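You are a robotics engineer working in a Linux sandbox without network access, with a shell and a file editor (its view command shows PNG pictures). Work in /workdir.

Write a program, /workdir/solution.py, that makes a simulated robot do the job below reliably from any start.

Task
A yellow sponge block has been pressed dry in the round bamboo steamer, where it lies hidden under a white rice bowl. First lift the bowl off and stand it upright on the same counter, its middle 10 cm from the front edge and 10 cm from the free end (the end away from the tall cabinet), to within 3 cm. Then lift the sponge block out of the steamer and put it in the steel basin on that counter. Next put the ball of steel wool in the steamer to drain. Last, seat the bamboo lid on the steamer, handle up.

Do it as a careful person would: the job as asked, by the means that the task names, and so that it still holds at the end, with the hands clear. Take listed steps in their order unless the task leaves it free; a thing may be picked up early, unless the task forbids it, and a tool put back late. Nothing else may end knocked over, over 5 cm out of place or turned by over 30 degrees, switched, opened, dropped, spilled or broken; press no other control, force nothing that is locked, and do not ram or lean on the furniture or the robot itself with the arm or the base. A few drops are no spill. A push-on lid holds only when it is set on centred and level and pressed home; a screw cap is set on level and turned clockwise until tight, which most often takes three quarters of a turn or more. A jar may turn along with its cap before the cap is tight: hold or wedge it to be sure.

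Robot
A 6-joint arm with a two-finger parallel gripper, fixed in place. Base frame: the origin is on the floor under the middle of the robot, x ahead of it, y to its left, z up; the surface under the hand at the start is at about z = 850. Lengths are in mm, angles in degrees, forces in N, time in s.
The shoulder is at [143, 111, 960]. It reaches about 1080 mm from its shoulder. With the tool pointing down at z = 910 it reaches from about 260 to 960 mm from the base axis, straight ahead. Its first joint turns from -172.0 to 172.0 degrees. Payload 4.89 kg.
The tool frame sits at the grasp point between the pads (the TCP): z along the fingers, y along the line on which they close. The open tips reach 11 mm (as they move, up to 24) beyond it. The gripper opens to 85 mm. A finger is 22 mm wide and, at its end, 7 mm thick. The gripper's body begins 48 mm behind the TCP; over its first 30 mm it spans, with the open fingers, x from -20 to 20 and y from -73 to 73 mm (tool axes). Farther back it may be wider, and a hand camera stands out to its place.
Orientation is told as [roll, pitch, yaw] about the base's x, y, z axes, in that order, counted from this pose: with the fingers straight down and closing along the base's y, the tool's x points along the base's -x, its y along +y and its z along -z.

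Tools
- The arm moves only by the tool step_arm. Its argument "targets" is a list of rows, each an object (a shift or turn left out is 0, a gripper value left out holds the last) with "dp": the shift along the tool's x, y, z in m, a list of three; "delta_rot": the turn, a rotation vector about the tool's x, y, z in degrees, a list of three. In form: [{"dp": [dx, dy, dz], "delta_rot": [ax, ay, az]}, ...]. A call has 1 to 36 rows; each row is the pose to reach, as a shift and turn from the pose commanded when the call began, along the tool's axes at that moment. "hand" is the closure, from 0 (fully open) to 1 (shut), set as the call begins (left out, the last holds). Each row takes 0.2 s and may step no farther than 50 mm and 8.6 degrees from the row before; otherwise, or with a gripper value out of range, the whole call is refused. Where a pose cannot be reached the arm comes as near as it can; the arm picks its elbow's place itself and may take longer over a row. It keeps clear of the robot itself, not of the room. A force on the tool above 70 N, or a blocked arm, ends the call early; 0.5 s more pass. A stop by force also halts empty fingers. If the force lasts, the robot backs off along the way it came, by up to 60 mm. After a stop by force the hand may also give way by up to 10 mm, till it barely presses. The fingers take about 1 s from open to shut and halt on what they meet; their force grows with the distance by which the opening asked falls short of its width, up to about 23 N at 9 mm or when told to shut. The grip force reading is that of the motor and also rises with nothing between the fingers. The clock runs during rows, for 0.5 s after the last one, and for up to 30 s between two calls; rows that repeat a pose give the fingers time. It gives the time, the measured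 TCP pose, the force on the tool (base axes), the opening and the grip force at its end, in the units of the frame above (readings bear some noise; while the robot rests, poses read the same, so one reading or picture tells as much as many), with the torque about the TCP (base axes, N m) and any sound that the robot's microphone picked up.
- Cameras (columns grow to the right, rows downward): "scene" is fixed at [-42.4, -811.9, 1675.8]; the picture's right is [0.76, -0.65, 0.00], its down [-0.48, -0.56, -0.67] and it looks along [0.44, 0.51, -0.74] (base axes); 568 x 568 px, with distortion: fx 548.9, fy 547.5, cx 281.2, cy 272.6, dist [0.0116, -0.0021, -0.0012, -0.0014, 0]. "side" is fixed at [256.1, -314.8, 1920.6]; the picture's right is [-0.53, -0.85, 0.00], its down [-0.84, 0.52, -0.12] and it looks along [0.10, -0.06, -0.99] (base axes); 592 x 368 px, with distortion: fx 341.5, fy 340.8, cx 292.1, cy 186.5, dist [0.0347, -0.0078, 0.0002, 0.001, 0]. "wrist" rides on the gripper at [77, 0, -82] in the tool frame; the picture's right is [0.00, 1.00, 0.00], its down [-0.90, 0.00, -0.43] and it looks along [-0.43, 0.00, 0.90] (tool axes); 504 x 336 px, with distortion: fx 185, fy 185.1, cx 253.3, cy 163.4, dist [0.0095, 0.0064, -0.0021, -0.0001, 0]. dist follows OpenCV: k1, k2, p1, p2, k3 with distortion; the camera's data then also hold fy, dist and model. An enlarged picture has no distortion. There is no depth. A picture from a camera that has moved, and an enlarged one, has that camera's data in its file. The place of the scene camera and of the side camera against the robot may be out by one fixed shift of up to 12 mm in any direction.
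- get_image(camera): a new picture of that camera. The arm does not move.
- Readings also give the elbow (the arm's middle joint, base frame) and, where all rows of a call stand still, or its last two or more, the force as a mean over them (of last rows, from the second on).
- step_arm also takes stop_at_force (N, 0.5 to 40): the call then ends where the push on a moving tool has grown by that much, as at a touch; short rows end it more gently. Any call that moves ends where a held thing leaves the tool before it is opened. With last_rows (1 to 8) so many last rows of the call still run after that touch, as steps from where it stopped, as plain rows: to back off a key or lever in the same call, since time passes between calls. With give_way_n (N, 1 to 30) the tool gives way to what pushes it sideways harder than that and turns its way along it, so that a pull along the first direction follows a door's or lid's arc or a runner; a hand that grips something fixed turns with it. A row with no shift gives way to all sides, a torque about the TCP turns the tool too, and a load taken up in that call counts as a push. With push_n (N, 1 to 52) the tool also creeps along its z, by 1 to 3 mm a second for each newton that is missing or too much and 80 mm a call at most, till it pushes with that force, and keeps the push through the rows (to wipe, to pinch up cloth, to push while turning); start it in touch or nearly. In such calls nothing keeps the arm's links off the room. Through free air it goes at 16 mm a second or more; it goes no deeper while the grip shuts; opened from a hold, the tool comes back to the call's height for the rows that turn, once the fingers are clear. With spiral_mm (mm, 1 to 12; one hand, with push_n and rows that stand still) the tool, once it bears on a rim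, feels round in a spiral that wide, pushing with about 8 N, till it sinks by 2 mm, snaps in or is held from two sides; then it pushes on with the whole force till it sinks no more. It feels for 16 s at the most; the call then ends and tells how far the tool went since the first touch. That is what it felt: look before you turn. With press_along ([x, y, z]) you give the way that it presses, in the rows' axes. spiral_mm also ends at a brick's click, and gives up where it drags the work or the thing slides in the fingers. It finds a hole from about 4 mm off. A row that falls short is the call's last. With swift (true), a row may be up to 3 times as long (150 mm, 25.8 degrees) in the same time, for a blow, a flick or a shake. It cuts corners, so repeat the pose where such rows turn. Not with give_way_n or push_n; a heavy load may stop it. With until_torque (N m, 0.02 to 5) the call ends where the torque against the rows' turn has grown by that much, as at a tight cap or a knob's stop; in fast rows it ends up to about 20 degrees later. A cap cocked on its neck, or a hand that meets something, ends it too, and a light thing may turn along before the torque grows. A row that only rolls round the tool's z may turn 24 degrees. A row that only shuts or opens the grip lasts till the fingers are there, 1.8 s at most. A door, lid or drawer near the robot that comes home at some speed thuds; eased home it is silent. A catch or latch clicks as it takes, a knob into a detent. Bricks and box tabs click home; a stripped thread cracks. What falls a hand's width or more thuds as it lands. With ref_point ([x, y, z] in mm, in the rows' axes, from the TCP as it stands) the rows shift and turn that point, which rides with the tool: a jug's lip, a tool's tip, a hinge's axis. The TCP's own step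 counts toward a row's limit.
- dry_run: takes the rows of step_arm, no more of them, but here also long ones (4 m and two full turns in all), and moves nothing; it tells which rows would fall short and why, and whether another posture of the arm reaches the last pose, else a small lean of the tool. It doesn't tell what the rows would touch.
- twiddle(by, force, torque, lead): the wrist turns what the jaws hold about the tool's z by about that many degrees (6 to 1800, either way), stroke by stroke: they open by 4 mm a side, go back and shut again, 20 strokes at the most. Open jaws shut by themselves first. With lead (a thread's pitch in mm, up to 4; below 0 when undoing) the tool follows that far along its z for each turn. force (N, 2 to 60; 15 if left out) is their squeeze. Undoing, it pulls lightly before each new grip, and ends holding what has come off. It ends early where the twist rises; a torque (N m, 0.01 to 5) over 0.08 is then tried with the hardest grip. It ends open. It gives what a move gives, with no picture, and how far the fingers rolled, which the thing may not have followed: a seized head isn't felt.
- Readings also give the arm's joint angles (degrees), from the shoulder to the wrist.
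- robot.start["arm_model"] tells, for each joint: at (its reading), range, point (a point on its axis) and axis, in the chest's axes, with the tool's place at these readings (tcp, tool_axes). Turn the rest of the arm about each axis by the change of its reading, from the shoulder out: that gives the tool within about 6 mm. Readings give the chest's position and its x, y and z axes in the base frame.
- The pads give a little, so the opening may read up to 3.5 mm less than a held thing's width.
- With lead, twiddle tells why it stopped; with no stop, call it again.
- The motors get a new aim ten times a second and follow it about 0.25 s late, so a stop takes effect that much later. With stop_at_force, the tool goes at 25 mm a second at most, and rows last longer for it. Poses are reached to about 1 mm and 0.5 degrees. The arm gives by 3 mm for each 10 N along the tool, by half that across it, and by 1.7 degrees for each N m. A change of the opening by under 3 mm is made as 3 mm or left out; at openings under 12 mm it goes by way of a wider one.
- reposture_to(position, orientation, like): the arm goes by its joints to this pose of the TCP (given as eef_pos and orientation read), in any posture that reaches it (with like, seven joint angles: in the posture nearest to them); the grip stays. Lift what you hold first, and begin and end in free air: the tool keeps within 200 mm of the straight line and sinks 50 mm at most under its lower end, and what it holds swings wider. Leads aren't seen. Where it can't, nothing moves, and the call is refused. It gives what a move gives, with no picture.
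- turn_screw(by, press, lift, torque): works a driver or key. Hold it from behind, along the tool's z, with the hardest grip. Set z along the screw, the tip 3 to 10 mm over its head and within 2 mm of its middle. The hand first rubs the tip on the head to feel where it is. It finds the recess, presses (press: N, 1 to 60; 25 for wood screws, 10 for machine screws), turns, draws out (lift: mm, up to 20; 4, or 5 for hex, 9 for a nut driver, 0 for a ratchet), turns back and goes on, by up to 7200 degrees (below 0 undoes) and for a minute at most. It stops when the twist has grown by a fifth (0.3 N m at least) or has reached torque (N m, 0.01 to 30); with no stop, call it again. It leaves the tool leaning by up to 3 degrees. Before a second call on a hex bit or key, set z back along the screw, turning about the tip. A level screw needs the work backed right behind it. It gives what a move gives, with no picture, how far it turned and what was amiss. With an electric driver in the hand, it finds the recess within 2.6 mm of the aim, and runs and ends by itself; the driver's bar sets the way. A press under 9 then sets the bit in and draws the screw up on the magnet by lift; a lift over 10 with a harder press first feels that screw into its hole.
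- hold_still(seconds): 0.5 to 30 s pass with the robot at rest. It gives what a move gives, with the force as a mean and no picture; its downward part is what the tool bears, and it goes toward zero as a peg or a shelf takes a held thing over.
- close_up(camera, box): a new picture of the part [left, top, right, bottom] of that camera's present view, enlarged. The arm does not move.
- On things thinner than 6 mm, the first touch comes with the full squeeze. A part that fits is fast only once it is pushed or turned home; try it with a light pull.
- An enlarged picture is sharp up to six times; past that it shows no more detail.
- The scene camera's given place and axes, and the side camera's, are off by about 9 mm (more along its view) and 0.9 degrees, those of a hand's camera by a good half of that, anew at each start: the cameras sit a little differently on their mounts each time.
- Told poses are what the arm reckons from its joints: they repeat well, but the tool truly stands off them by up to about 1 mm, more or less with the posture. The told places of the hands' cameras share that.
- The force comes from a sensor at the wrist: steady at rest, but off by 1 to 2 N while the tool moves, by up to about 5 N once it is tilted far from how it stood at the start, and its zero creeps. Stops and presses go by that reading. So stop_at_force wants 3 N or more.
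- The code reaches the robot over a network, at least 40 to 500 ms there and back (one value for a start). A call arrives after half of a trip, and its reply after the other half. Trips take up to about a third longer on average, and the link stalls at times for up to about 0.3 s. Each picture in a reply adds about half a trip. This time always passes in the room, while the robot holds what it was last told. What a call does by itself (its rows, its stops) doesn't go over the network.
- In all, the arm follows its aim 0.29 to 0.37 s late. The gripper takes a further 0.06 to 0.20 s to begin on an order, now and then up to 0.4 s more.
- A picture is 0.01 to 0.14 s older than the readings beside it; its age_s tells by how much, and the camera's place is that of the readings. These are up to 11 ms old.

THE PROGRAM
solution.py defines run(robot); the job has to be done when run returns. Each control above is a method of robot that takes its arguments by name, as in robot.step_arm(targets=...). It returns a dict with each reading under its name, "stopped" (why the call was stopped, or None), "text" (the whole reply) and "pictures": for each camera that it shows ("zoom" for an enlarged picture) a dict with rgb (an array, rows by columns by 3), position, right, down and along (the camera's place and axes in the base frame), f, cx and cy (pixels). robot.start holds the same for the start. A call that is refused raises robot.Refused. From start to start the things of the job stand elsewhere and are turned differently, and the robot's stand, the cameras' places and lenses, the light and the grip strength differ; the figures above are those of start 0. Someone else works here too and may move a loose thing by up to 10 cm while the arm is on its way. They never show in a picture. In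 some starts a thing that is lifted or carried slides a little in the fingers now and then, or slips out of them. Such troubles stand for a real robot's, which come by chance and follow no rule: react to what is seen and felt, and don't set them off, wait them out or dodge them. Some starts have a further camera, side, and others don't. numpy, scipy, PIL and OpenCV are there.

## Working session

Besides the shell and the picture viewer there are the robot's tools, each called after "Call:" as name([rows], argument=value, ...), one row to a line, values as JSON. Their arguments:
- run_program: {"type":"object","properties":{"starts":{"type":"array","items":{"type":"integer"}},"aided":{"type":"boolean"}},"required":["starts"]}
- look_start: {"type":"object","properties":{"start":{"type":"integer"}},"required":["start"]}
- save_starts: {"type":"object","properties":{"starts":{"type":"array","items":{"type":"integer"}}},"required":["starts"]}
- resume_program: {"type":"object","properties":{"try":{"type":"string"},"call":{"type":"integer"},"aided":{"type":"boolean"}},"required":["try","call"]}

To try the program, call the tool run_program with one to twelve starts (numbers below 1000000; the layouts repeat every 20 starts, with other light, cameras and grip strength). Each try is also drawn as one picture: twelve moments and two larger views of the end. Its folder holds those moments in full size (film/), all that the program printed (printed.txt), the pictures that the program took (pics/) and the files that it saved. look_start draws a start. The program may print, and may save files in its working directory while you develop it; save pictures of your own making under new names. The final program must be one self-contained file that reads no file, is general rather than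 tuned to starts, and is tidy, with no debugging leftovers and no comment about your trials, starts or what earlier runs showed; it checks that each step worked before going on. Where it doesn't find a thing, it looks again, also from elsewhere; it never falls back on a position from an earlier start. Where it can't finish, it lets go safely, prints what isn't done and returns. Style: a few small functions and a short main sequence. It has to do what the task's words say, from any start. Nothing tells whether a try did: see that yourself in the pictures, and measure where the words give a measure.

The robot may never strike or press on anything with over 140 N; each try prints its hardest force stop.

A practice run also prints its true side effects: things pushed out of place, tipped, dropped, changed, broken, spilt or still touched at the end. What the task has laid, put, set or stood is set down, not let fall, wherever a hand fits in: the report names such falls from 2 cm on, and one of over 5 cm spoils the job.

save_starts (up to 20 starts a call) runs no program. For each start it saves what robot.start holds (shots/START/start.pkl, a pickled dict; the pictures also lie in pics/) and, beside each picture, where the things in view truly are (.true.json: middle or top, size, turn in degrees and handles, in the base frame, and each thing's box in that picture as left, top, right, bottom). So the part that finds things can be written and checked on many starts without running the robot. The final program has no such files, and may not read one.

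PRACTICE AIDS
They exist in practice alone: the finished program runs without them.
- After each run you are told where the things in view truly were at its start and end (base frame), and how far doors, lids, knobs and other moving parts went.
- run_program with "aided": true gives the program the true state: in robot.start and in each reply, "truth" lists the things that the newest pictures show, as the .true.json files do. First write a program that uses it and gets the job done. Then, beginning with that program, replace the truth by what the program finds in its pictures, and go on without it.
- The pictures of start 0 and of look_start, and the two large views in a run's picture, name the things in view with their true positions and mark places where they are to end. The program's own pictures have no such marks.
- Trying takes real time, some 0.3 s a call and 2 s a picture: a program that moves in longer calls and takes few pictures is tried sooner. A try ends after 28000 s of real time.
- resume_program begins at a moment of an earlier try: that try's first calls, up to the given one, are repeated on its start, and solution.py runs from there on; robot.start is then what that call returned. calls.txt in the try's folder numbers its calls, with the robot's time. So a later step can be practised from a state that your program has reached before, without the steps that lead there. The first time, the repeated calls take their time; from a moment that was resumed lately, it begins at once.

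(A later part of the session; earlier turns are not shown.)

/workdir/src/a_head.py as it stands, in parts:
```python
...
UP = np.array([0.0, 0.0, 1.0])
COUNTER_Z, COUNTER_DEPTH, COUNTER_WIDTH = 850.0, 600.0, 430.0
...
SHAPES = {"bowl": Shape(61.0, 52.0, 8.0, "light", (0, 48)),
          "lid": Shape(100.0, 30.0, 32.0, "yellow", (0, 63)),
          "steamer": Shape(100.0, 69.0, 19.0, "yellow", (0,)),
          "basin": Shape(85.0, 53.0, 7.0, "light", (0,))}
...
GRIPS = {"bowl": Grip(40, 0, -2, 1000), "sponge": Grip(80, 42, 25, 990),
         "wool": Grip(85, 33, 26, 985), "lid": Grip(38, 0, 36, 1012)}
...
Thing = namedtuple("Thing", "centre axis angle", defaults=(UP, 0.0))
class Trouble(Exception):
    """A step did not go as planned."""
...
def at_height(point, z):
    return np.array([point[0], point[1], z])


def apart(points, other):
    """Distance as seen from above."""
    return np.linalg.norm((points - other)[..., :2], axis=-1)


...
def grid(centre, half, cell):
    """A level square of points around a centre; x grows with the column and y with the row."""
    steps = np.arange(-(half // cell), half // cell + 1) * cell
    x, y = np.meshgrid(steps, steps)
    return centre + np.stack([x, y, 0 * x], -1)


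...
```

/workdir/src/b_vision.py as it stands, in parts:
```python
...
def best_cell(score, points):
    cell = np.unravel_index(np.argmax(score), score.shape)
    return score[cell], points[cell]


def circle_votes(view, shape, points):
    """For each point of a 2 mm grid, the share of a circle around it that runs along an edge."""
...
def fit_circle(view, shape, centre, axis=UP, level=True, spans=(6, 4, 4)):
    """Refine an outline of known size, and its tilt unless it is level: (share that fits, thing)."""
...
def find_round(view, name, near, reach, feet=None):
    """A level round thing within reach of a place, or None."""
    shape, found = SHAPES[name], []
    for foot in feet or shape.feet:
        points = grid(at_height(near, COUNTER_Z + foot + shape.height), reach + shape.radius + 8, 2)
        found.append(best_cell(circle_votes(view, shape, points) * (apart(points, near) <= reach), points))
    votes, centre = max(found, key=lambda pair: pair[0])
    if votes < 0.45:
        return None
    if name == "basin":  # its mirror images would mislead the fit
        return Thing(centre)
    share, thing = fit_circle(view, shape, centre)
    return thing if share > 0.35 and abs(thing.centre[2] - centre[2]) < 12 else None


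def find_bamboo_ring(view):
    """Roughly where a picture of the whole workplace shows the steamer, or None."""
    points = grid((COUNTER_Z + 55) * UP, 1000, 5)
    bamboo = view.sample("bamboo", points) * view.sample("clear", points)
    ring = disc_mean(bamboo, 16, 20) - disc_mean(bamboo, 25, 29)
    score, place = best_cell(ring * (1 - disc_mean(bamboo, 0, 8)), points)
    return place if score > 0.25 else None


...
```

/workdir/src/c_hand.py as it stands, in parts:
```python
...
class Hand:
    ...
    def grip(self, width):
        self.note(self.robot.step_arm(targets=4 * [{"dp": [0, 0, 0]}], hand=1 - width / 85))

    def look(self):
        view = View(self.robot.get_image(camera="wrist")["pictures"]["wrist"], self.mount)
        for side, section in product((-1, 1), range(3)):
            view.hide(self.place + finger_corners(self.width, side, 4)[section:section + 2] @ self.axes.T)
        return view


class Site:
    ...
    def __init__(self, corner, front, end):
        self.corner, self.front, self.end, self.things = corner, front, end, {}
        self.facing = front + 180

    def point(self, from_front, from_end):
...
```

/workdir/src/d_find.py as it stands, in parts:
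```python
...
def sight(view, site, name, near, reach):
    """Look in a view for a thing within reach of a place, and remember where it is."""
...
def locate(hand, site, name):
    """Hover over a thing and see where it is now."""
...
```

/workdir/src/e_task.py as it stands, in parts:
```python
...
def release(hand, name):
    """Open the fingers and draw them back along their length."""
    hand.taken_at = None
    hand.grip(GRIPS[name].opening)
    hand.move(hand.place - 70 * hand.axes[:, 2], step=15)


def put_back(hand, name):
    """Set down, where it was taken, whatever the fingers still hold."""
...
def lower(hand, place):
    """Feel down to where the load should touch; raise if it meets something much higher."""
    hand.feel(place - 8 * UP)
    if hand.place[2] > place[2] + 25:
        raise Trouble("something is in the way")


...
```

```bash
cd /workdir && cat src/e_task.py; cat devtail.py dev.py build.sh lg.sh sh.py tr.py
```

```text
# ---------------------------------------------------------------- handling

def grasp_pose(site, name):
    """Of the poses in which the fingers hold a thing well, the plainest that has room."""
    thing, turns = site.things[name], np.arange(-90, 91, 15)
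    place = thing.centre + GRIPS[name].height * UP
    if name == "bowl":
        poses = [(place + (SHAPES[name].radius - 3.5) * unit(site.end + turn),
                  tool_axes(site.facing + turn, BOWL_LEAN, site.end + turn)) for turn in turns]
    else:
        if name != "wool":
            middle = (site.end - site.front) / 3
            turns = [(thing.angle - site.facing - middle + 90) % 180 - 90 + middle]
        poses = [(place, tool_axes(site.facing + turn, lean, site.front + turn))
                 for turn, lean in product(turns, (0, 12, 24))]
    return max(poses, key=lambda pose: min(site.clearance(name, *pose), 10)
               - np.linalg.norm(turn_between(tool_axes(site.facing), pose[1])) / 30)


def close_in(hand, site, name):
    """Bring the open fingers just short of a thing that lies still; the place at which to grip it."""
    for _ in range(ATTEMPTS):
        thing = locate(hand, site, name)
        place, axes = grasp_pose(site, name)
        hand.move(hand.place, axes, hand=1 - GRIPS[name].opening / 85)
        hand.move(place - 70 * axes[:, 2], axes)
        again = sight(hand.look(), site, name, thing.centre, 120)
        if again and apart(again.centre, thing.centre) < 7:
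            return at_height(place + again.centre - thing.centre, place[2])
    raise Trouble(f"the {name} does not lie still")


def pick(hand, site, name):
    place = close_in(hand, site, name)
    hand.feel(place)
    if np.linalg.norm(hand.place - place) > 8:
        raise Trouble("the fingers met something on the way down")
    thing = site.things[name]
    if apart(thing.centre, (sight(hand.look(), site, name, thing.centre, 110) or thing).centre) > 10:
        raise Trouble("it has been moved")
    site.things[name] = thing
    hand.grip(GRIPS[name].closed)
    hand.taken_at = hand.place, hand.axes
    hand.rise(GRIPS[name].carry_z)


def release(hand, name):
    """Open the fingers and draw them back along their length."""
    hand.taken_at = None
    hand.grip(GRIPS[name].opening)
    hand.move(hand.place - 70 * hand.axes[:, 2], step=15)


def put_back(hand, name):
    """Set down, where it was taken, whatever the fingers still hold."""
    try:
        hand.note(hand.robot.hold_still(seconds=0.5))
        if hand.taken_at and hand.holds():
            place, axes = hand.taken_at
            hand.rise(GRIPS[name].carry_z)
            hand.move(within_reach(at_height(place, hand.place[2]), axes), axes)
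            hand.move(place + 50 * UP, axes)
            hand.feel(place - 5 * UP)
    except (Trouble, hand.robot.Refused):
        pass
    release(hand, name)


def lower(hand, place):
    """Feel down to where the load should touch; raise if it meets something much higher."""
    hand.feel(place - 8 * UP)
    if hand.place[2] > place[2] + 25:
        raise Trouble("something is in the way")


def in_hand(hand, name, known):
    """See how a round thing sits in the fingers, given how it sat before; both in the tool frame."""
    centre, axis = hand.place + hand.axes @ known.centre, hand.axes @ known.axis
    share, thing = fit_circle(hand.look(), SHAPES[name], centre, axis, level=False)
    if share < 0.3:
        return known
    return Thing((thing.centre - hand.place) @ hand.axes, thing.axis @ hand.axes)


def level_pose(held, axes, centre):
    """The pose, as near to these axes as may be, that holds a round thing level at a centre."""
    axis = axes @ held.axis
    if tilt(axis) > 1.5:
        axes = turned(-tilt(axis) * unit(heading(axis) + 90)) @ axes
    return centre - axes @ held.centre, axes


def carry(hand, name, held, axes, centre):
    """Carry a round thing level to over a centre; (how it sits now, the pose that sets it there)."""
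    for _ in range(2):
        place, axes = level_pose(held, axes, centre)
        hand.move(at_height(place, GRIPS[name].carry_z), axes, step=20)
        held = in_hand(hand, name, held)
    return held, *level_pose(held, axes, centre)


def as_gripped(hand, thing):
    place, axes = hand.taken_at
    return Thing((thing.centre - place) @ axes, thing.axis @ axes)


# ---------------------------------------------------------------- the steps

def stand_bowl(hand, site):
    """Stand the bowl on its spot, or a little beside it where that keeps it clear of its neighbours."""
    goal = at_height(site.point(100, 100), COUNTER_Z + SHAPES["bowl"].height)
    pick(hand, site, "bowl")
    spots = grid(goal, 12, 2)
    gaps = [apart(spots, centre) - shape.radius - SHAPES["bowl"].radius for _, shape, centre in site.rounds(but="bowl")]
    _, spot = best_cell(np.minimum(np.min(gaps, 0), 15) - apart(spots, goal) / 3, spots)
    held = as_gripped(hand, site.things["bowl"])
    _, place, axes = carry(hand, "bowl", held, tool_axes(site.facing, BOWL_LEAN, site.end), spot)
    hand.move(at_height(place, hand.place[2]), axes)
    lower(hand, place)
    release(hand, "bowl")
    site.things["bowl"] = Thing(spot)
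    bowl = locate(hand, site, "bowl")
    return apart(bowl.centre, goal) < 23 and abs(bowl.centre[2] - goal[2]) < 8


def lay_in(hand, site, name, vessel):
    """Lay a soft thing in the middle of a vessel."""
    pick(hand, site, name)
    centre = site.things[vessel].centre
    for _ in range(ATTEMPTS):
        hand.move(at_height(centre, GRIPS[name].carry_z), tool_axes(site.facing), step=20)
        seen = sight(hand.look(), site, vessel, centre, 130)
        if not seen:
            del site.things[vessel]
            raise Trouble(f"the {vessel} is not where it was")
        centre = seen.centre
        if apart(centre, hand.place) < 8:
            break
    else:
        raise Trouble(f"the {vessel} does not stand still")
    lower(hand, site.ground(centre) + (GRIPS[name].height + 9) * UP)
    release(hand, name)
    site.things[name] = Thing(site.ground(centre))
    return apart(locate(hand, site, name).centre, locate(hand, site, vessel).centre) < SHAPES[vessel].radius - 45


def seat_lid(hand, site):
    """Lower the lid onto the steamer, and let go only once it has sunk into the rim."""
    seat_z = COUNTER_Z + SHAPES["lid"].feet[1] + SHAPES["lid"].height
    steamer = locate(hand, site, "steamer").centre
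    pick(hand, site, "lid")
    held, axes = as_gripped(hand, site.things["lid"]), hand.axes
    for nudge in [np.zeros(3), *(3 * unit(np.arange(0, 360, 60)))]:
        held, place, axes = carry(hand, "lid", held, axes, at_height(steamer + nudge, seat_z))
        hand.move(place + 14 * UP, axes, step=6, stop_at_force=4)
        hand.move(place + 10 * UP, axes, stop_at_force=4)
        hand.feel(place - 5 * UP)
        if hand.place[2] < place[2] + 2.5:
            break
        hand.rise(GRIPS["lid"].carry_z)
    else:
        raise Trouble("it does not sink into the rim")
    release(hand, "lid")
    site.things["lid"] = Thing(at_height(steamer, seat_z))
    lid = locate(hand, site, "lid")
    return apart(lid.centre, steamer) < 5 and abs(lid.centre[2] - seat_z) < 4


def carry_out(hand, site, name, step, vessel):
    """Repeat a step until the pictures show it done."""
    for _ in range(ATTEMPTS):
        try:
            if vessel not in site.things:
                search(hand, site, vessel)
            if step(hand, site):
                return
            print(f"The {name} is not in its place yet.")
        except (Trouble, hand.robot.Refused) as trouble:
            print(f"Trouble with the {name}: {trouble}.")
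            put_back(hand, name)
    raise Trouble(f"the {name} could not be put in its place")


STEPS = [("bowl", stand_bowl, "basin"),
         ("sponge", partial(lay_in, name="sponge", vessel="basin"), "basin"),
         ("wool", partial(lay_in, name="wool", vessel="steamer"), "steamer"),
         ("lid", seat_lid, "steamer")]


def run(robot):
    hand, steps = Hand(robot), list(STEPS)
    try:
        site = survey(hand)
        site.things["sponge"] = site.things["bowl"] = site.things["steamer"]
        while steps:
            carry_out(hand, site, *steps[0])
            steps.pop(0)
    except (Trouble, robot.Refused) as trouble:
        print(f"Stopped: {trouble}. Not done: {', '.join(step[0] for step in steps)}.")
    else:
        print("All four steps are done.")


# ---- development harness
import pickle, traceback
np.set_printoptions(precision=1, suppress=True, linewidth=200)
LOG = open('log.txt', 'w'); PICS = []; TRUE = {}
NAMES = dict(bowl='white rice bowl', lid='steamer lid', steamer='bamboo steamer', basin='steel basin', wool='steel scourer', sponge='sponge')
def log(*x): LOG.write(' '.join(map(str, x)) + '\n'); LOG.flush()
_print = print
def print(*x): _print(*x); log('PRINT', *x)
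class Spy:
    def __init__(s, r): s.r = r; s.start = r.start; s.Refused = r.Refused; s.n = 0; s.last = r.start
    def __getattr__(s, k):
        def f(**kw):
            r = getattr(s.r, k)(**kw); s.n += 1
            for t in r.get('truth') or []: TRUE[t['name']] = t
            if k == 'get_image':
                p = dict(list(r['pictures'].values())[0], truth=r.get('truth'), reading={q: s.last[q] for q in ('eef_pos', 'orientation', 'width')}, call=s.n, where=[f.name for f in traceback.extract_stack() if f.name in STACK])
                PICS.append(p); log(s.n, 'PIC', len(PICS) - 1, kw['camera'], '/'.join(p['where']))
            else:
                s.last = r
                log(s.n, f"t{r['clock']:.0f}", k[:4], len(kw.get('targets', [])), {a: round(b, 2) for a, b in kw.items() if a != 'targets'} or '', r['eef_pos'], r['orientation'], 'F', r['contact_force'], r['ft_torque'], 'w', r['width'], r['finger_force'], 'j7', r['joint angles'][-1], (r['stopped'] or '')[:50], r.get('heard') or '')
            return r
        return f
STACK = ('calibrate', 'survey', 'search', 'locate', 'close_in', 'pick', 'in_hand', 'stand_bowl', 'lay_in', 'seat_lid')
def err(name, th):
    t = TRUE.get(NAMES[name])
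    if th is None or t is None: return ''
    return f"err {th.centre[:2] - t['centre'][:2]} true {t['centre']} tilt {t.get('tilt')} yaw {t.get('yaw')}"
_sight = sight
def sight(view, site, name, near, reach):
    th = _sight(view, site, name, near, reach)
    log('    sight', name, reach, th and f"{th.centre} t{tilt(th.axis):.1f} a{th.angle:.0f}", err(name, th)); return th
_in_hand = in_hand
def in_hand(hand, name, known):
    h = _in_hand(hand, name, known); th = Thing(hand.place + hand.axes @ h.centre, hand.axes @ h.axis)
    log('    in_hand', name, 'FAILED' if h is known else '', h.centre, 'tilt', round(tilt(th.axis), 1), err(name, th)); return h
_grasp_pose = grasp_pose
def grasp_pose(site, name):
    p = _grasp_pose(site, name); log('    grasp', name, p[0], 'lean', round(tilt(-p[1][:, 2])), 'yaw', round(heading(-p[1][:, 0])), 'clear', round(site.clearance(name, *p))); return p
_run = run
def run(robot):
    H = {}
    _init = Hand.__init__
    def init(s, r): _init(s, r); H['h'] = s
    Hand.__init__ = init
    try: _run(Spy(robot))
    finally: pickle.dump(dict(pics=PICS, mount=H['h'].mount), open('out.pkl', 'wb'))
import numpy as np,pickle,cv2,glob
from tr import *
from mont import mont
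for f in sorted(glob.glob('src/*.py')): exec(open(f).read())
NAMES = dict(bowl='white rice bowl', lid='steamer lid', steamer='bamboo steamer', basin='steel basin', wool='steel scourer', sponge='sponge')
def load(i,run='006'): return pickle.load(open(f'runs/{run}_start{i}/out.pkl','rb'))
def tt(p): return {t['name']:t for t in p['truth']}
def C(p,n): return np.array(tt(p)[NAMES.get(n,n)]['centre'])
def mk(p,mount=np.zeros(6)):
    r=p['reading']; R=Rotation.from_euler('xyz',r['orientation'],degrees=True).as_matrix()@np.diag([-1.,1,-1])
    v=View(p,mount)
    for s in (-1,1):
        for k in range(3): v.hide(np.array(r['eef_pos'])+finger_corners(r['width'],s,4)[k:k+2]@R.T)
    return v
def br(im): return (255*(im[:,:,::-1]/255)**.6).astype(np.uint8)
np.set_printoptions(precision=1,suppress=True,linewidth=200)
#!/bin/bash
cd /workdir; cat src/*.py > solution.py; [ "$1" = dev ] && cat devtail.py >> solution.py; python -m pyflakes solution.py 2>/dev/null; python -c "import ast;ast.parse(open('solution.py').read())"; wc -l solution.py
#!/bin/bash
# lg.sh run 'sed-range' [n]
sed 's/np.float64//;s/array//;s/stop_at_force/saf/;s/ tilt None yaw None//' runs/$1/log.txt | cut -c1-${W:-170} | sed -n "$2" | head -${3:-40}
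import sys
from dev import *
ims=[];names=[]
for a in sys.argv[2:]:
    r,ks=a.split(':'); o=pickle.load(open(f'runs/{r}/out.pkl','rb'))
    for k in ks.split(','):
        ims.append(cv2.resize(br(o['pics'][int(k)]['rgb']),(420,280),interpolation=cv2.INTER_AREA)); names.append(r[4:]+':'+k)
mont(ims,'pics/a.png',int(sys.argv[1]),names)
import json,pickle,numpy as np,glob
def truth(i):
    T={}
    for f in sorted(glob.glob(f'shots/{i}/pics/*.true.json')):
        for t in json.load(open(f))['things']: T.setdefault(t['name'],t)
    return T
def start(i): return pickle.load(open(f'shots/{i}/start.pkl','rb'))
```

```bash
cd /workdir && cat > /tmp/e1.py <<'EOF'
def sub(f,a,b):
    s=open(f).read(); assert s.count(a)==1,(f,a,s.count(a)); open(f,'w').write(s.replace(a,b))
s=open('src/b_vision.py').read()
a=s[s.index('    shape, found = SHAPES[name], []'):s.index('def find_bamboo_ring')]
sub('src/b_vision.py',a,'''    shape, fits = SHAPES[name], [(0.35, None)]
    for foot in feet or shape.feet:
        points = grid(at_height(near, COUNTER_Z + foot + shape.height), reach + shape.radius + 8, 2)
        votes, centre = best_cell(circle_votes(view, shape, points) * (apart(points, near) <= reach), points)
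        if votes < 0.45:
            continue
        if name == "basin":  # its mirror images would mislead the fit
            return Thing(centre)
        share, thing = fit_circle(view, shape, centre)
        if thing and abs(thing.centre[2] - centre[2]) < 12:
            fits.append((share, thing))
    return max(fits, key=lambda fit: fit[0])[1]


''')
sub('src/e_task.py','''    thing = site.things[name]
    if apart(thing.centre, (sight(hand.look(), site, name, thing.centre, 110) or thing).centre) > 10:
        raise Trouble("it has been moved")
    site.things[name] = thing
    hand.grip(GRIPS[name].closed)
    hand.taken_at = hand.place, hand.axes
''','''    if name == "lid":  # only the lid can be seen well from this close
        lid = sight(hand.look(), site, name, place, 110)
        if lid and apart(lid.centre, place) > 10:
            raise Trouble("it has been moved")
    hand.grip(GRIPS[name].closed)
    hand.taken_at = hand.place, hand.axes
    site.homes.setdefault(name, hand.taken_at)
''')
sub('src/e_task.py','''def put_back(hand, name):
    """Set down, where it was taken, whatever the fingers still hold."""''','''def put_back(hand, site, name):
    """Set down, where it was first taken, whatever the fingers still hold."""''')
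sub('src/e_task.py','''            place, axes = hand.taken_at
            hand.rise''','''            place, axes = site.homes[name]
            hand.rise''')
sub('src/e_task.py','''            put_back(hand, name)
''','''            put_back(hand, site, name)
''')
sub('src/e_task.py','''    centre, axis = hand.place + hand.axes @ known.centre, hand.axes @ known.axis
    share, thing = fit_circle(hand.look(), SHAPES[name], centre, axis, level=False)
    if share < 0.3:
        return known
    return Thing((thing.centre - hand.place) @ hand.axes, thing.axis @ hand.axes)
''','''    view, centre, axis = hand.look(), hand.place + hand.axes @ known.centre, hand.axes @ known.axis
    for spans in ((6, 4, 4), (14, 6, 4)):
        share, thing = fit_circle(view, SHAPES[name], centre, axis, level=False, spans=spans)
        if share > 0.3:
            return Thing((thing.centre - hand.place) @ hand.axes, thing.axis @ hand.axes)
    return known
''')
sub('src/e_task.py','''    lower(hand, place)
    release(hand, "bowl")''','''    lower(hand, place - 5 * UP)
    release(hand, "bowl")''')
sub('src/e_task.py','''    steamer = locate(hand, site, "steamer").centre
    pick''','''    steamer = site.things["steamer"].centre
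    if apart(locate(hand, site, "lid").centre, steamer) > 150:  # or else the lid hides it
        steamer = locate(hand, site, "steamer").centre
    pick''') if False else None
sub('src/c_hand.py','''        self.corner, self.front, self.end, self.things = corner, front, end, {}
        self.facing = front + 180
''','''        self.corner, self.front, self.end, self.facing = corner, front, end, front + 180
        self.things = {}
        self.homes = {}  # the pose in which each thing was first gripped
''')
sub('src/e_task.py','''    steamer = locate(hand, site, "steamer").centre
    pick''','''    if "lid" not in site.things or apart(site.things["lid"].centre, site.things["steamer"].centre) > 150:
        locate(hand, site, "steamer")  # the lid doesn't hide it
    steamer = site.things["steamer"].centre
    pick''')
EOF
python /tmp/e1.py && ./build.sh dev
```

```text
800 solution.py
```

Call:
run_program(starts=[40,44,35,39,46,47,48,49,50,51,52,53], aided=true)

```text
start 40: the program ran to its end; ended at 201 s after 92 calls; force stops 0; side effects: none; picture: runs/011_start40/film.png
truly, at the start (base frame, mm): white rice bowl middle [370.0, -281.0, 924.0], turned 135.0 degrees; top of the drawer unit top [441.0, -436.0, 850.0], turned 135.0 degrees; sponge middle [370.0, -281.0, 882.0]; steel basin middle [349.0, -528.0, 877.0], turned 135.0 degrees; steel scourer middle [495.0, -723.0, 865.0]; bamboo steamer middle [370.0, -281.0, 886.0], turned 135.0 degrees; steamer lid middle [612.0, -456.0, 876.0], turned 13.0 degrees
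truly, at the end (base frame, mm): white rice bowl middle [221.0, -374.0, 877.0], turned 135.0 degrees; top of the drawer unit top [441.0, -436.0, 850.0], turned 135.0 degrees; sponge middle [349.0, -528.0, 872.0]; steel basin middle [349.0, -528.0, 877.0], turned 135.0 degrees; steel scourer middle [364.0, -275.0, 881.0]; bamboo steamer middle [370.0, -281.0, 886.0], turned 135.0 degrees; steamer lid middle [370.0, -281.0, 939.0], turned 12.0 degrees; top drawer unit drawer middle [390.0, -383.0, 741.0], slid to 0.0 (shut 0.0, open 495.0); kettle switch middle [641.0, -86.0, 888.0], turned to 0.0 degrees (shut 0.0, open 14.0); kettle lid middle [746.0, -117.0, 1065.0], turned to -0.0 degrees (shut 0.0, open 82.0); kettle middle [726.0, -137.0, 964.0], turned -135.0 degrees
truly, parts that move: top drawer unit drawer slides from 0 (shut) to 495 (open) mm: 0 at the start, 0 to 0 on the way, 0 at the end; kettle switch turns from 0 (shut) to 14 (open) degrees: 0 at the start, 0 to 0 on the way, 0 at the end; kettle lid turns from 0 (shut) to 82 (open) degrees: -0 at the start, -0 to -0 on the way, -0 at the end; second drawer unit drawer slides from 0 (shut) to 495 (open) mm: 0 at the start, 0 to 0 on the way, 0 at the end; third drawer unit drawer slides from 0 (shut) to 495 (open) mm: 0 at the start, 0 to 0 on the way, 0 at the end
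All four steps are done.

start 44: the program ran to its end; ended at 273 s after 122 calls; force stops 0; side effects: none; picture: runs/011_start44/film.png
truly, at the start (base frame, mm): white rice bowl middle [370.0, -351.0, 924.0], turned 135.0 degrees; top of the drawer unit top [441.0, -507.0, 850.0], turned 135.0 degrees; sponge middle [370.0, -351.0, 882.0]; steel basin middle [406.0, -622.0, 877.0], turned -137.0 degrees; steel scourer middle [554.0, -745.0, 865.0]; bamboo steamer middle [370.0, -351.0, 886.0], turned 135.0 degrees; steamer lid middle [617.0, -521.0, 876.0], turned -130.0 degrees
truly, at the end (base frame, mm): white rice bowl middle [219.0, -447.0, 877.0], turned 135.0 degrees; top of the drawer unit top [441.0, -507.0, 850.0], turned 135.0 degrees; sponge middle [406.0, -622.0, 871.0]; steel basin middle [406.0, -622.0, 877.0], turned -137.0 degrees; steel scourer middle [360.0, -344.0, 881.0]; bamboo steamer middle [370.0, -351.0, 886.0], turned 135.0 degrees; steamer lid middle [370.0, -352.0, 939.0], turned -130.0 degrees; top drawer unit drawer middle [390.0, -453.0, 741.0], slid to 0.0 (shut 0.0, open 495.0); kettle switch middle [641.0, -156.0, 888.0], turned to 0.0 degrees (shut 0.0, open 14.0); kettle lid middle [746.0, -188.0, 1065.0], turned to -0.0 degrees (shut 0.0, open 82.0); kettle middle [726.0, -208.0, 964.0], turned -135.0 degrees
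truly, parts that move: top drawer unit drawer slides from 0 (shut) to 495 (open) mm: 0 at the start, 0 to 0 on the way, 0 at the end; kettle switch turns from 0 (shut) to 14 (open) degrees: 0 at the start, 0 to 0 on the way, 0 at the end; kettle lid turns from 0 (shut) to 82 (open) degrees: -0 at the start, -0 to -0 on the way, -0 at the end; second drawer unit drawer slides from 0 (shut) to 495 (open) mm: 0 at the start, 0 to 0 on the way, 0 at the end; third drawer unit drawer slides from 0 (shut) to 495 (open) mm: 0 at the start, 0 to 0 on the way, 0 at the end
Trouble with the lid: the fingers are empty.
Trouble with the lid: stopped in row 5: the held thing left the tool; the commanded pose is now the measured one.
All four steps are done.

start 35: the program ran to its end; ended at 193 s after 92 calls; force stops 0; side effects: none; picture: runs/011_start35/film.png
truly, at the start (base frame, mm): white rice bowl middle [452.0, -269.0, 924.0], turned 135.0 degrees; top of the drawer unit top [476.0, -472.0, 850.0], turned 135.0 degrees; sponge middle [452.0, -269.0, 882.0]; steel basin middle [412.0, -543.0, 877.0], turned 134.0 degrees; steel scourer middle [495.0, -735.0, 865.0]; bamboo steamer middle [452.0, -269.0, 886.0], turned 135.0 degrees; steamer lid middle [667.0, -472.0, 876.0], turned 128.0 degrees; kettle lid middle [781.0, -153.0, 1065.0], turned to -0.0 degrees (shut 0.0, open 82.0); kettle switch middle [676.0, -121.0, 888.0], turned to 0.0 degrees (shut 0.0, open 14.0); kettle middle [761.0, -172.0, 964.0], turned -135.0 degrees
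truly, at the end (base frame, mm): white rice bowl middle [257.0, -410.0, 877.0], turned 137.0 degrees; top of the drawer unit top [476.0, -472.0, 850.0], turned 135.0 degrees; sponge middle [411.0, -544.0, 872.0]; steel basin middle [412.0, -543.0, 877.0], turned 134.0 degrees; steel scourer middle [453.0, -271.0, 881.0]; bamboo steamer middle [452.0, -269.0, 886.0], turned 135.0 degrees; steamer lid middle [452.0, -270.0, 939.0], turned 130.0 degrees; kettle switch middle [676.0, -121.0, 888.0], turned to 0.0 degrees (shut 0.0, open 14.0); kettle lid middle [781.0, -153.0, 1065.0], turned to -0.0 degrees (shut 0.0, open 82.0); kettle middle [761.0, -172.0, 964.0], turned -135.0 degrees; top drawer unit drawer middle [425.0, -418.0, 741.0], slid to 0.0 (shut 0.0, open 495.0); kettle base middle [783.0, -150.0, 861.0], turned -135.0 degrees
truly, parts that move: kettle lid turns from 0 (shut) to 82 (open) degrees: -0 at the start, -0 to -0 on the way, -0 at the end; kettle switch turns from 0 (shut) to 14 (open) degrees: 0 at the start, 0 to 0 on the way, 0 at the end; top drawer unit drawer slides from 0 (shut) to 495 (open) mm: 0 at the start, 0 to 0 on the way, 0 at the end; second drawer unit drawer slides from 0 (shut) to 495 (open) mm: 0 at the start, 0 to 0 on the way, 0 at the end
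All four steps are done.

start 39: the program ran to its end; ended at 206 s after 92 calls; force stops 0; side effects: none; picture: runs/011_start39/film.png
truly, at the start (base frame, mm): white rice bowl middle [378.0, -378.0, 924.0], turned 135.0 degrees; top of the drawer unit top [441.0, -578.0, 850.0], turned 135.0 degrees; sponge middle [378.0, -378.0, 882.0]; steel basin middle [339.0, -660.0, 877.0], turned 68.0 degrees; steel scourer middle [689.0, -709.0, 865.0]; bamboo steamer middle [378.0, -378.0, 886.0], turned 135.0 degrees; steamer lid middle [553.0, -537.0, 876.0], turned -54.0 degrees; kettle lid middle [746.0, -259.0, 1065.0], turned to -0.0 degrees (shut 0.0, open 82.0); kettle switch middle [641.0, -227.0, 888.0], turned to 0.0 degrees (shut 0.0, open 14.0); kettle middle [726.0, -278.0, 964.0], turned -135.0 degrees
truly, at the end (base frame, mm): white rice bowl middle [223.0, -515.0, 877.0], turned 136.0 degrees; top of the drawer unit top [441.0, -578.0, 850.0], turned 135.0 degrees; sponge middle [340.0, -660.0, 872.0]; steel basin middle [339.0, -660.0, 877.0], turned 68.0 degrees; steel scourer middle [370.0, -368.0, 881.0]; bamboo steamer middle [378.0, -378.0, 886.0], turned 135.0 degrees; steamer lid middle [378.0, -378.0, 939.0], turned -52.0 degrees; kettle switch middle [641.0, -227.0, 888.0], turned to 0.0 degrees (shut 0.0, open 14.0); top drawer unit drawer middle [390.0, -524.0, 741.0], slid to 0.0 (shut 0.0, open 495.0); kettle lid middle [746.0, -259.0, 1065.0], turned to -0.0 degrees (shut 0.0, open 82.0); kettle middle [726.0, -278.0, 964.0], turned -135.0 degrees; kettle base middle [748.0, -256.0, 861.0], turned -135.0 degrees
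truly, parts that move: kettle lid turns from 0 (shut) to 82 (open) degrees: -0 at the start, -0 to -0 on the way, -0 at the end; kettle switch turns from 0 (shut) to 14 (open) degrees: 0 at the start, 0 to 0 on the way, 0 at the end; top drawer unit drawer slides from 0 (shut) to 495 (open) mm: 0 at the start, 0 to 0 on the way, 0 at the end; second drawer unit drawer slides from 0 (shut) to 495 (open) mm: 0 at the start, 0 to 0 on the way, 0 at the end; third drawer unit drawer slides from 0 (shut) to 495 (open) mm: 0 at the start, 0 to 0 on the way, 0 at the end
All four steps are done.

start 46: the program ran to its end; ended at 186 s after 92 calls; force stops 0; side effects: none; picture: runs/011_start46/film.png
truly, at the start (base frame, mm): white rice bowl middle [426.0, -355.0, 924.0], turned 135.0 degrees; top of the drawer unit top [441.0, -507.0, 850.0], turned 135.0 degrees; sponge middle [426.0, -355.0, 882.0]; steel basin middle [387.0, -662.0, 877.0], turned 48.0 degrees; steel scourer middle [566.0, -714.0, 865.0]; bamboo steamer middle [426.0, -355.0, 886.0], turned 135.0 degrees; steamer lid middle [652.0, -581.0, 876.0], turned 135.0 degrees
truly, at the end (base frame, mm): white rice bowl middle [220.0, -444.0, 877.0], turned 135.0 degrees; top of the drawer unit top [441.0, -507.0, 850.0], turned 135.0 degrees; sponge middle [388.0, -662.0, 871.0]; steel basin middle [387.0, -662.0, 877.0], turned 48.0 degrees; steel scourer middle [421.0, -349.0, 881.0]; bamboo steamer middle [426.0, -355.0, 886.0], turned 135.0 degrees; steamer lid middle [425.0, -355.0, 939.0], turned 136.0 degrees; kettle switch middle [641.0, -156.0, 888.0], turned to 0.0 degrees (shut 0.0, open 14.0); top drawer unit drawer middle [390.0, -453.0, 741.0], slid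 to 0.0 (shut 0.0, open 495.0); kettle lid middle [746.0, -188.0, 1065.0], turned to -0.0 degrees (shut 0.0, open 82.0); kettle middle [726.0, -208.0, 964.0], turned -135.0 degrees; kettle base middle [748.0, -185.0, 861.0], turned -135.0 degrees
truly, parts that move: kettle lid turns from 0 (shut) to 82 (open) degrees: -0 at the start, -0 to -0 on the way, -0 at the end; kettle switch turns from 0 (shut) to 14 (open) degrees: 0 at the start, 0 to 0 on the way, 0 at the end; top drawer unit drawer slides from 0 (shut) to 495 (open) mm: 0 at the start, 0 to 0 on the way, 0 at the end; second drawer unit drawer slides from 0 (shut) to 495 (open) mm: 0 at the start, 0 to 0 on the way, 0 at the end; third drawer unit drawer slides from 0 (shut) to 495 (open) mm: 0 at the start, 0 to 0 on the way, 0 at the end
All four steps are done.

start 47: the program ran to its end; ended at 190 s after 93 calls; force stops 0; side effects: none; picture: runs/011_start47/film.png
truly, at the start (base frame, mm): white rice bowl middle [424.0, -368.0, 924.0], turned 135.0 degrees; top of the drawer unit top [441.0, -578.0, 850.0], turned 135.0 degrees; sponge middle [424.0, -368.0, 882.0]; steel basin middle [407.0, -687.0, 877.0], turned 42.0 degrees; steel scourer middle [482.0, -851.0, 865.0]; bamboo steamer middle [424.0, -368.0, 886.0], turned 135.0 degrees; steamer lid middle [650.0, -595.0, 876.0], turned 135.0 degrees; kettle lid middle [746.0, -259.0, 1065.0], turned to -0.0 degrees (shut 0.0, open 82.0); kettle switch middle [641.0, -227.0, 888.0], turned to 0.0 degrees (shut 0.0, open 14.0); kettle middle [726.0, -278.0, 964.0], turned -135.0 degrees; kettle base middle [748.0, -256.0, 861.0], turned -135.0 degrees
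truly, at the end (base frame, mm): white rice bowl middle [223.0, -516.0, 877.0], turned 136.0 degrees; top of the drawer unit top [441.0, -578.0, 850.0], turned 135.0 degrees; sponge middle [407.0, -688.0, 871.0]; steel basin middle [407.0, -687.0, 877.0], turned 42.0 degrees; steel scourer middle [418.0, -365.0, 881.0]; bamboo steamer middle [424.0, -368.0, 886.0], turned 135.0 degrees; steamer lid middle [424.0, -369.0, 939.0], turned 136.0 degrees; kettle switch middle [641.0, -227.0, 888.0], turned to 0.0 degrees (shut 0.0, open 14.0); kettle lid middle [746.0, -259.0, 1065.0], turned to -0.0 degrees (shut 0.0, open 82.0); kettle middle [726.0, -278.0, 964.0], turned -135.0 degrees; top drawer unit drawer middle [390.0, -524.0, 741.0], slid to 0.0 (shut 0.0, open 495.0); kettle base middle [748.0, -256.0, 861.0], turned -135.0 degrees
truly, parts that move: kettle lid turns from 0 (shut) to 82 (open) degrees: -0 at the start, -0 to -0 on the way, -0 at the end; kettle switch turns from 0 (shut) to 14 (open) degrees: 0 at the start, 0 to 0 on the way, 0 at the end; top drawer unit drawer slides from 0 (shut) to 495 (open) mm: 0 at the start, 0 to 0 on the way, 0 at the end; second drawer unit drawer slides from 0 (shut) to 495 (open) mm: 0 at the start, 0 to 0 on the way, 0 at the end
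All four steps are done.

start 48: the program ran to its end; ended at 393 s after 253 calls; force stops 0; side effects: none; picture: runs/011_start48/film.png
truly, at the start (base frame, mm): white rice bowl middle [411.0, -310.0, 924.0], turned 135.0 degrees; top of the drawer unit top [441.0, -507.0, 850.0], turned 135.0 degrees; sponge middle [411.0, -310.0, 882.0]; steel basin middle [401.0, -629.0, 877.0], turned -72.0 degrees; steel scourer middle [598.0, -733.0, 865.0]; bamboo steamer middle [411.0, -310.0, 886.0], turned 135.0 degrees; steamer lid middle [606.0, -476.0, 876.0], turned 132.0 degrees; kettle lid middle [746.0, -188.0, 1065.0], turned to -0.0 degrees (shut 0.0, open 82.0); kettle switch middle [641.0, -156.0, 888.0], turned to 0.0 degrees (shut 0.0, open 14.0); kettle middle [726.0, -208.0, 964.0], turned -135.0 degrees; kettle base middle [748.0, -185.0, 861.0], turned -135.0 degrees
truly, at the end (base frame, mm): white rice bowl middle [222.0, -446.0, 877.0], turned 135.0 degrees; top of the drawer unit top [441.0, -507.0, 850.0], turned 135.0 degrees; sponge middle [401.0, -628.0, 871.0]; steel basin middle [401.0, -629.0, 877.0], turned -72.0 degrees; steel scourer middle [397.0, -298.0, 881.0]; bamboo steamer middle [409.0, -309.0, 886.0], turned 135.0 degrees; steamer lid middle [548.0, -434.0, 909.0], turned 132.0 degrees; kettle lid middle [746.0, -188.0, 1065.0], turned to -0.0 degrees (shut 0.0, open 82.0); kettle switch middle [641.0, -156.0, 888.0], turned to 0.0 degrees (shut 0.0, open 14.0); kettle middle [726.0, -208.0, 964.0], turned -135.0 degrees; top drawer unit drawer middle [390.0, -453.0, 741.0], slid to 0.0 (shut 0.0, open 495.0)
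truly, parts that move: kettle lid turns from 0 (shut) to 82 (open) degrees: -0 at the start, -0 to -0 on the way, -0 at the end; kettle switch turns from 0 (shut) to 14 (open) degrees: 0 at the start, 0 to 0 on the way, 0 at the end; top drawer unit drawer slides from 0 (shut) to 495 (open) mm: 0 at the start, 0 to 0 on the way, 0 at the end; second drawer unit drawer slides from 0 (shut) to 495 (open) mm: 0 at the start, 0 to 0 on the way, 0 at the end; third drawer unit drawer slides from 0 (shut) to 495 (open) mm: 0 at the start, 0 to 0 on the way, 0 at the end
Trouble with the lid: stopped in row 8: the held thing left the tool; the commanded pose is now the measured one.
Trouble with the lid: the lid was not seen clearly.
Trouble with the lid: the lid was not seen clearly.
Trouble with the lid: the lid was not seen clearly.
Trouble with the lid: the lid was not seen clearly.
Stopped: the lid could not be put in its place. Not done: lid.

start 49: the program ran to its end; ended at 185 s after 92 calls; force stops 0; side effects: none; picture: runs/011_start49/film.png
truly, at the start (base frame, mm): white rice bowl middle [300.0, -351.0, 924.0], turned 135.0 degrees; top of the drawer unit top [370.0, -507.0, 850.0], turned 135.0 degrees; sponge middle [300.0, -351.0, 882.0]; steel basin middle [279.0, -598.0, 877.0], turned 135.0 degrees; steel scourer middle [437.0, -704.0, 865.0]; bamboo steamer middle [300.0, -351.0, 886.0], turned 135.0 degrees; steamer lid middle [573.0, -554.0, 876.0], turned 123.0 degrees; top drawer unit drawer middle [319.0, -453.0, 741.0], slid to 0.0 (shut 0.0, open 495.0); kettle lid middle [675.0, -188.0, 1065.0], turned to -0.0 degrees (shut 0.0, open 82.0); kettle switch middle [570.0, -156.0, 888.0], turned to 0.0 degrees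 (shut 0.0, open 14.0); kettle middle [655.0, -208.0, 964.0], turned -135.0 degrees
truly, at the end (base frame, mm): white rice bowl middle [151.0, -445.0, 877.0], turned 136.0 degrees; top of the drawer unit top [370.0, -507.0, 850.0], turned 135.0 degrees; sponge middle [279.0, -598.0, 872.0]; steel basin middle [279.0, -598.0, 877.0], turned 135.0 degrees; steel scourer middle [300.0, -353.0, 881.0]; bamboo steamer middle [300.0, -351.0, 886.0], turned 135.0 degrees; steamer lid middle [300.0, -351.0, 939.0], turned 122.0 degrees; top drawer unit drawer middle [319.0, -453.0, 741.0], slid to 0.0 (shut 0.0, open 495.0); kettle switch middle [570.0, -156.0, 888.0], turned to 0.0 degrees (shut 0.0, open 14.0); kettle lid middle [675.0, -188.0, 1065.0], turned to -0.0 degrees (shut 0.0, open 82.0); kettle middle [655.0, -208.0, 964.0], turned -135.0 degrees
truly, parts that move: top drawer unit drawer slides from 0 (shut) to 495 (open) mm: 0 at the start, 0 to 0 on the way, 0 at the end; kettle lid turns from 0 (shut) to 82 (open) degrees: -0 at the start, -0 to -0 on the way, -0 at the end; kettle switch turns from 0 (shut) to 14 (open) degrees: 0 at the start, 0 to 0 on the way, 0 at the end; second drawer unit drawer slides from 0 (shut) to 495 (open) mm: 0 at the start, 0 to 0 on the way, 0 at the end; third drawer unit drawer slides from 0 (shut) to 495 (open) mm: 0 at the start, 0 to 0 on the way, 0 at the end
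All four steps are done.

start 50: the program ran to its end; ended at 186 s after 92 calls; force stops 0; side effects: none; picture: runs/011_start50/film.png
truly, at the start (base frame, mm): white rice bowl middle [420.0, -231.0, 924.0], turned 135.0 degrees; top of the drawer unit top [441.0, -436.0, 850.0], turned 135.0 degrees; sponge middle [420.0, -231.0, 882.0]; steel basin middle [324.0, -519.0, 877.0], turned -36.0 degrees; steel scourer middle [543.0, -640.0, 865.0]; bamboo steamer middle [420.0, -231.0, 886.0], turned 135.0 degrees; steamer lid middle [680.0, -477.0, 876.0], turned -133.0 degrees; kettle lid middle [746.0, -117.0, 1065.0], turned to -0.0 degrees (shut 0.0, open 82.0); kettle middle [726.0, -137.0, 964.0], turned -135.0 degrees; kettle switch middle [641.0, -86.0, 888.0], turned to 0.0 degrees (shut 0.0, open 14.0); kettle base middle [748.0, -115.0, 861.0], turned -135.0 degrees; kettle base plug middle [875.0, -423.0, 1100.0], turned -135.0 degrees
truly, at the end (base frame, mm): white rice bowl middle [222.0, -375.0, 877.0], turned 138.0 degrees; top of the drawer unit top [441.0, -436.0, 850.0], turned 135.0 degrees; sponge middle [324.0, -520.0, 870.0]; steel basin middle [324.0, -520.0, 877.0], turned -35.0 degrees; steel scourer middle [420.0, -231.0, 881.0]; bamboo steamer middle [420.0, -231.0, 886.0], turned 135.0 degrees; steamer lid middle [421.0, -230.0, 939.0], turned -132.0 degrees; kettle switch middle [641.0, -86.0, 888.0], turned to 0.0 degrees (shut 0.0, open 14.0); kettle lid middle [746.0, -117.0, 1065.0], turned to -0.0 degrees (shut 0.0, open 82.0); kettle middle [726.0, -137.0, 964.0], turned -135.0 degrees; top drawer unit drawer middle [390.0, -383.0, 741.0], slid to 0.0 (shut 0.0, open 495.0); kettle base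 middle [748.0, -115.0, 861.0], turned -135.0 degrees
truly, parts that move: kettle lid turns from 0 (shut) to 82 (open) degrees: -0 at the start, -0 to -0 on the way, -0 at the end; kettle switch turns from 0 (shut) to 14 (open) degrees: 0 at the start, 0 to 0 on the way, 0 at the end; top drawer unit drawer slides from 0 (shut) to 495 (open) mm: 0 at the start, 0 to 0 on the way, 0 at the end; second drawer unit drawer slides from 0 (shut) to 495 (open) mm: 0 at the start, 0 to 0 on the way, 0 at the end; third drawer unit drawer slides from 0 (shut) to 495 (open) mm: 0 at the start, 0 to 0 on the way, 0 at the end
All four steps are done.

start 51: the program ran to its end; ended at 196 s after 102 calls; force stops 0; side effects: none; picture: runs/011_start51/film.png
truly, at the start (base frame, mm): white rice bowl middle [354.0, -296.0, 924.0], turned 135.0 degrees; top of the drawer unit top [370.0, -507.0, 850.0], turned 135.0 degrees; sponge middle [354.0, -296.0, 882.0]; steel basin middle [320.0, -565.0, 877.0], turned 40.0 degrees; steel scourer middle [414.0, -791.0, 865.0]; bamboo steamer middle [354.0, -296.0, 886.0], turned 135.0 degrees; steamer lid middle [581.0, -523.0, 876.0], turned 135.0 degrees
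truly, at the end (base frame, mm): white rice bowl middle [151.0, -445.0, 877.0], turned 135.0 degrees; top of the drawer unit top [370.0, -507.0, 850.0], turned 135.0 degrees; sponge middle [320.0, -565.0, 871.0]; steel basin middle [320.0, -565.0, 877.0], turned 40.0 degrees; steel scourer middle [348.0, -289.0, 881.0]; bamboo steamer middle [354.0, -296.0, 886.0], turned 135.0 degrees; steamer lid middle [354.0, -296.0, 939.0], turned 136.0 degrees; kettle switch middle [570.0, -156.0, 888.0], turned to 0.0 degrees (shut 0.0, open 14.0); kettle lid middle [675.0, -188.0, 1065.0], turned to -0.0 degrees (shut 0.0, open 82.0); kettle middle [655.0, -208.0, 964.0], turned -135.0 degrees; top drawer unit drawer middle [319.0, -453.0, 741.0], slid to 0.0 (shut 0.0, open 495.0); kettle base middle [677.0, -185.0, 861.0], turned -135.0 degrees
truly, parts that move: kettle lid turns from 0 (shut) to 82 (open) degrees: -0 at the start, -0 to -0 on the way, -0 at the end; kettle switch turns from 0 (shut) to 14 (open) degrees: 0 at the start, 0 to 0 on the way, 0 at the end; top drawer unit drawer slides from 0 (shut) to 495 (open) mm: 0 at the start, 0 to 0 on the way, 0 at the end; second drawer unit drawer slides from 0 (shut) to 495 (open) mm: 0 at the start, 0 to 0 on the way, 0 at the end
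All four steps are done.

start 52: the program ran to its end; ended at 173 s after 92 calls; force stops 0; side effects: none; picture: runs/011_start52/film.png
truly, at the start (base frame, mm): white rice bowl middle [408.0, -267.0, 924.0], turned 135.0 degrees; top of the drawer unit top [476.0, -472.0, 850.0], turned 135.0 degrees; sponge middle [408.0, -267.0, 882.0]; steel basin middle [387.0, -514.0, 877.0], turned 135.0 degrees; steel scourer middle [516.0, -689.0, 865.0]; bamboo steamer middle [408.0, -267.0, 886.0], turned 135.0 degrees; steamer lid middle [663.0, -576.0, 876.0], turned 121.0 degrees; kettle lid middle [781.0, -153.0, 1065.0], turned to -0.0 degrees (shut 0.0, open 82.0); kettle switch middle [676.0, -121.0, 888.0], turned to 0.0 degrees (shut 0.0, open 14.0); kettle middle [761.0, -172.0, 964.0], turned -135.0 degrees; kettle base middle [783.0, -150.0, 861.0], turned -135.0 degrees
truly, at the end (base frame, mm): white rice bowl middle [255.0, -414.0, 877.0], turned 136.0 degrees; top of the drawer unit top [476.0, -472.0, 850.0], turned 135.0 degrees; sponge middle [387.0, -514.0, 871.0]; steel basin middle [387.0, -514.0, 877.0], turned 135.0 degrees; steel scourer middle [410.0, -268.0, 881.0]; bamboo steamer middle [408.0, -267.0, 886.0], turned 135.0 degrees; steamer lid middle [407.0, -267.0, 939.0], turned 124.0 degrees; kettle switch middle [676.0, -121.0, 888.0], turned to 0.0 degrees (shut 0.0, open 14.0); top drawer unit drawer middle [425.0, -418.0, 741.0], slid to 0.0 (shut 0.0, open 495.0); kettle lid middle [781.0, -153.0, 1065.0], turned to -0.0 degrees (shut 0.0, open 82.0); kettle middle [761.0, -172.0, 964.0], turned -135.0 degrees; kettle base middle [783.0, -150.0, 861.0], turned -135.0 degrees
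truly, parts that move: kettle lid turns from 0 (shut) to 82 (open) degrees: -0 at the start, -0 to -0 on the way, -0 at the end; kettle switch turns from 0 (shut) to 14 (open) degrees: 0 at the start, 0 to 0 on the way, 0 at the end; top drawer unit drawer slides from 0 (shut) to 495 (open) mm: 0 at the start, 0 to 0 on the way, 0 at the end; second drawer unit drawer slides from 0 (shut) to 495 (open) mm: 0 at the start, 0 to 0 on the way, 0 at the end; third drawer unit drawer slides from 0 (shut) to 495 (open) mm: 0 at the start, 0 to 0 on the way, 0 at the end
All four steps are done.

start 53: the program ran to its end; ended at 187 s after 92 calls; force stops 0; side effects: none; picture: runs/011_start53/film.png
truly, at the start (base frame, mm): white rice bowl middle [419.0, -302.0, 924.0], turned 135.0 degrees; top of the drawer unit top [441.0, -507.0, 850.0], turned 135.0 degrees; sponge middle [419.0, -302.0, 882.0]; steel basin middle [370.0, -576.0, 877.0], turned 122.0 degrees; steel scourer middle [471.0, -753.0, 865.0]; bamboo steamer middle [419.0, -302.0, 886.0], turned 135.0 degrees; steamer lid middle [646.0, -528.0, 876.0], turned 135.0 degrees
truly, at the end (base frame, mm): white rice bowl middle [222.0, -446.0, 877.0], turned 136.0 degrees; top of the drawer unit top [441.0, -507.0, 850.0], turned 135.0 degrees; sponge middle [370.0, -576.0, 870.0]; steel basin middle [370.0, -576.0, 877.0], turned 122.0 degrees; steel scourer middle [420.0, -301.0, 881.0]; bamboo steamer middle [419.0, -302.0, 886.0], turned 135.0 degrees; steamer lid middle [419.0, -302.0, 939.0], turned 136.0 degrees; kettle switch middle [641.0, -156.0, 888.0], turned to 0.0 degrees (shut 0.0, open 14.0); kettle lid middle [746.0, -188.0, 1065.0], turned to -0.0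 degrees (shut 0.0, open 82.0); kettle middle [726.0, -208.0, 964.0], turned -135.0 degrees; top drawer unit drawer middle [390.0, -453.0, 741.0], slid to 0.0 (shut 0.0, open 495.0); kettle base middle [748.0, -185.0, 861.0], turned -135.0 degrees
truly, parts that move: kettle lid turns from 0 (shut) to 82 (open) degrees: -0 at the start, -0 to -0 on the way, -0 at the end; kettle switch turns from 0 (shut) to 14 (open) degrees: 0 at the start, 0 to 0 on the way, 0 at the end; top drawer unit drawer slides from 0 (shut) to 495 (open) mm: 0 at the start, 0 to 0 on the way, 0 at the end; second drawer unit drawer slides from 0 (shut) to 495 (open) mm: 0 at the start, 0 to 0 on the way, 0 at the end; third drawer unit drawer slides from 0 (shut) to 495 (open) mm: 0 at the start, 0 to 0 on the way, 0 at the end
All four steps are done.
```

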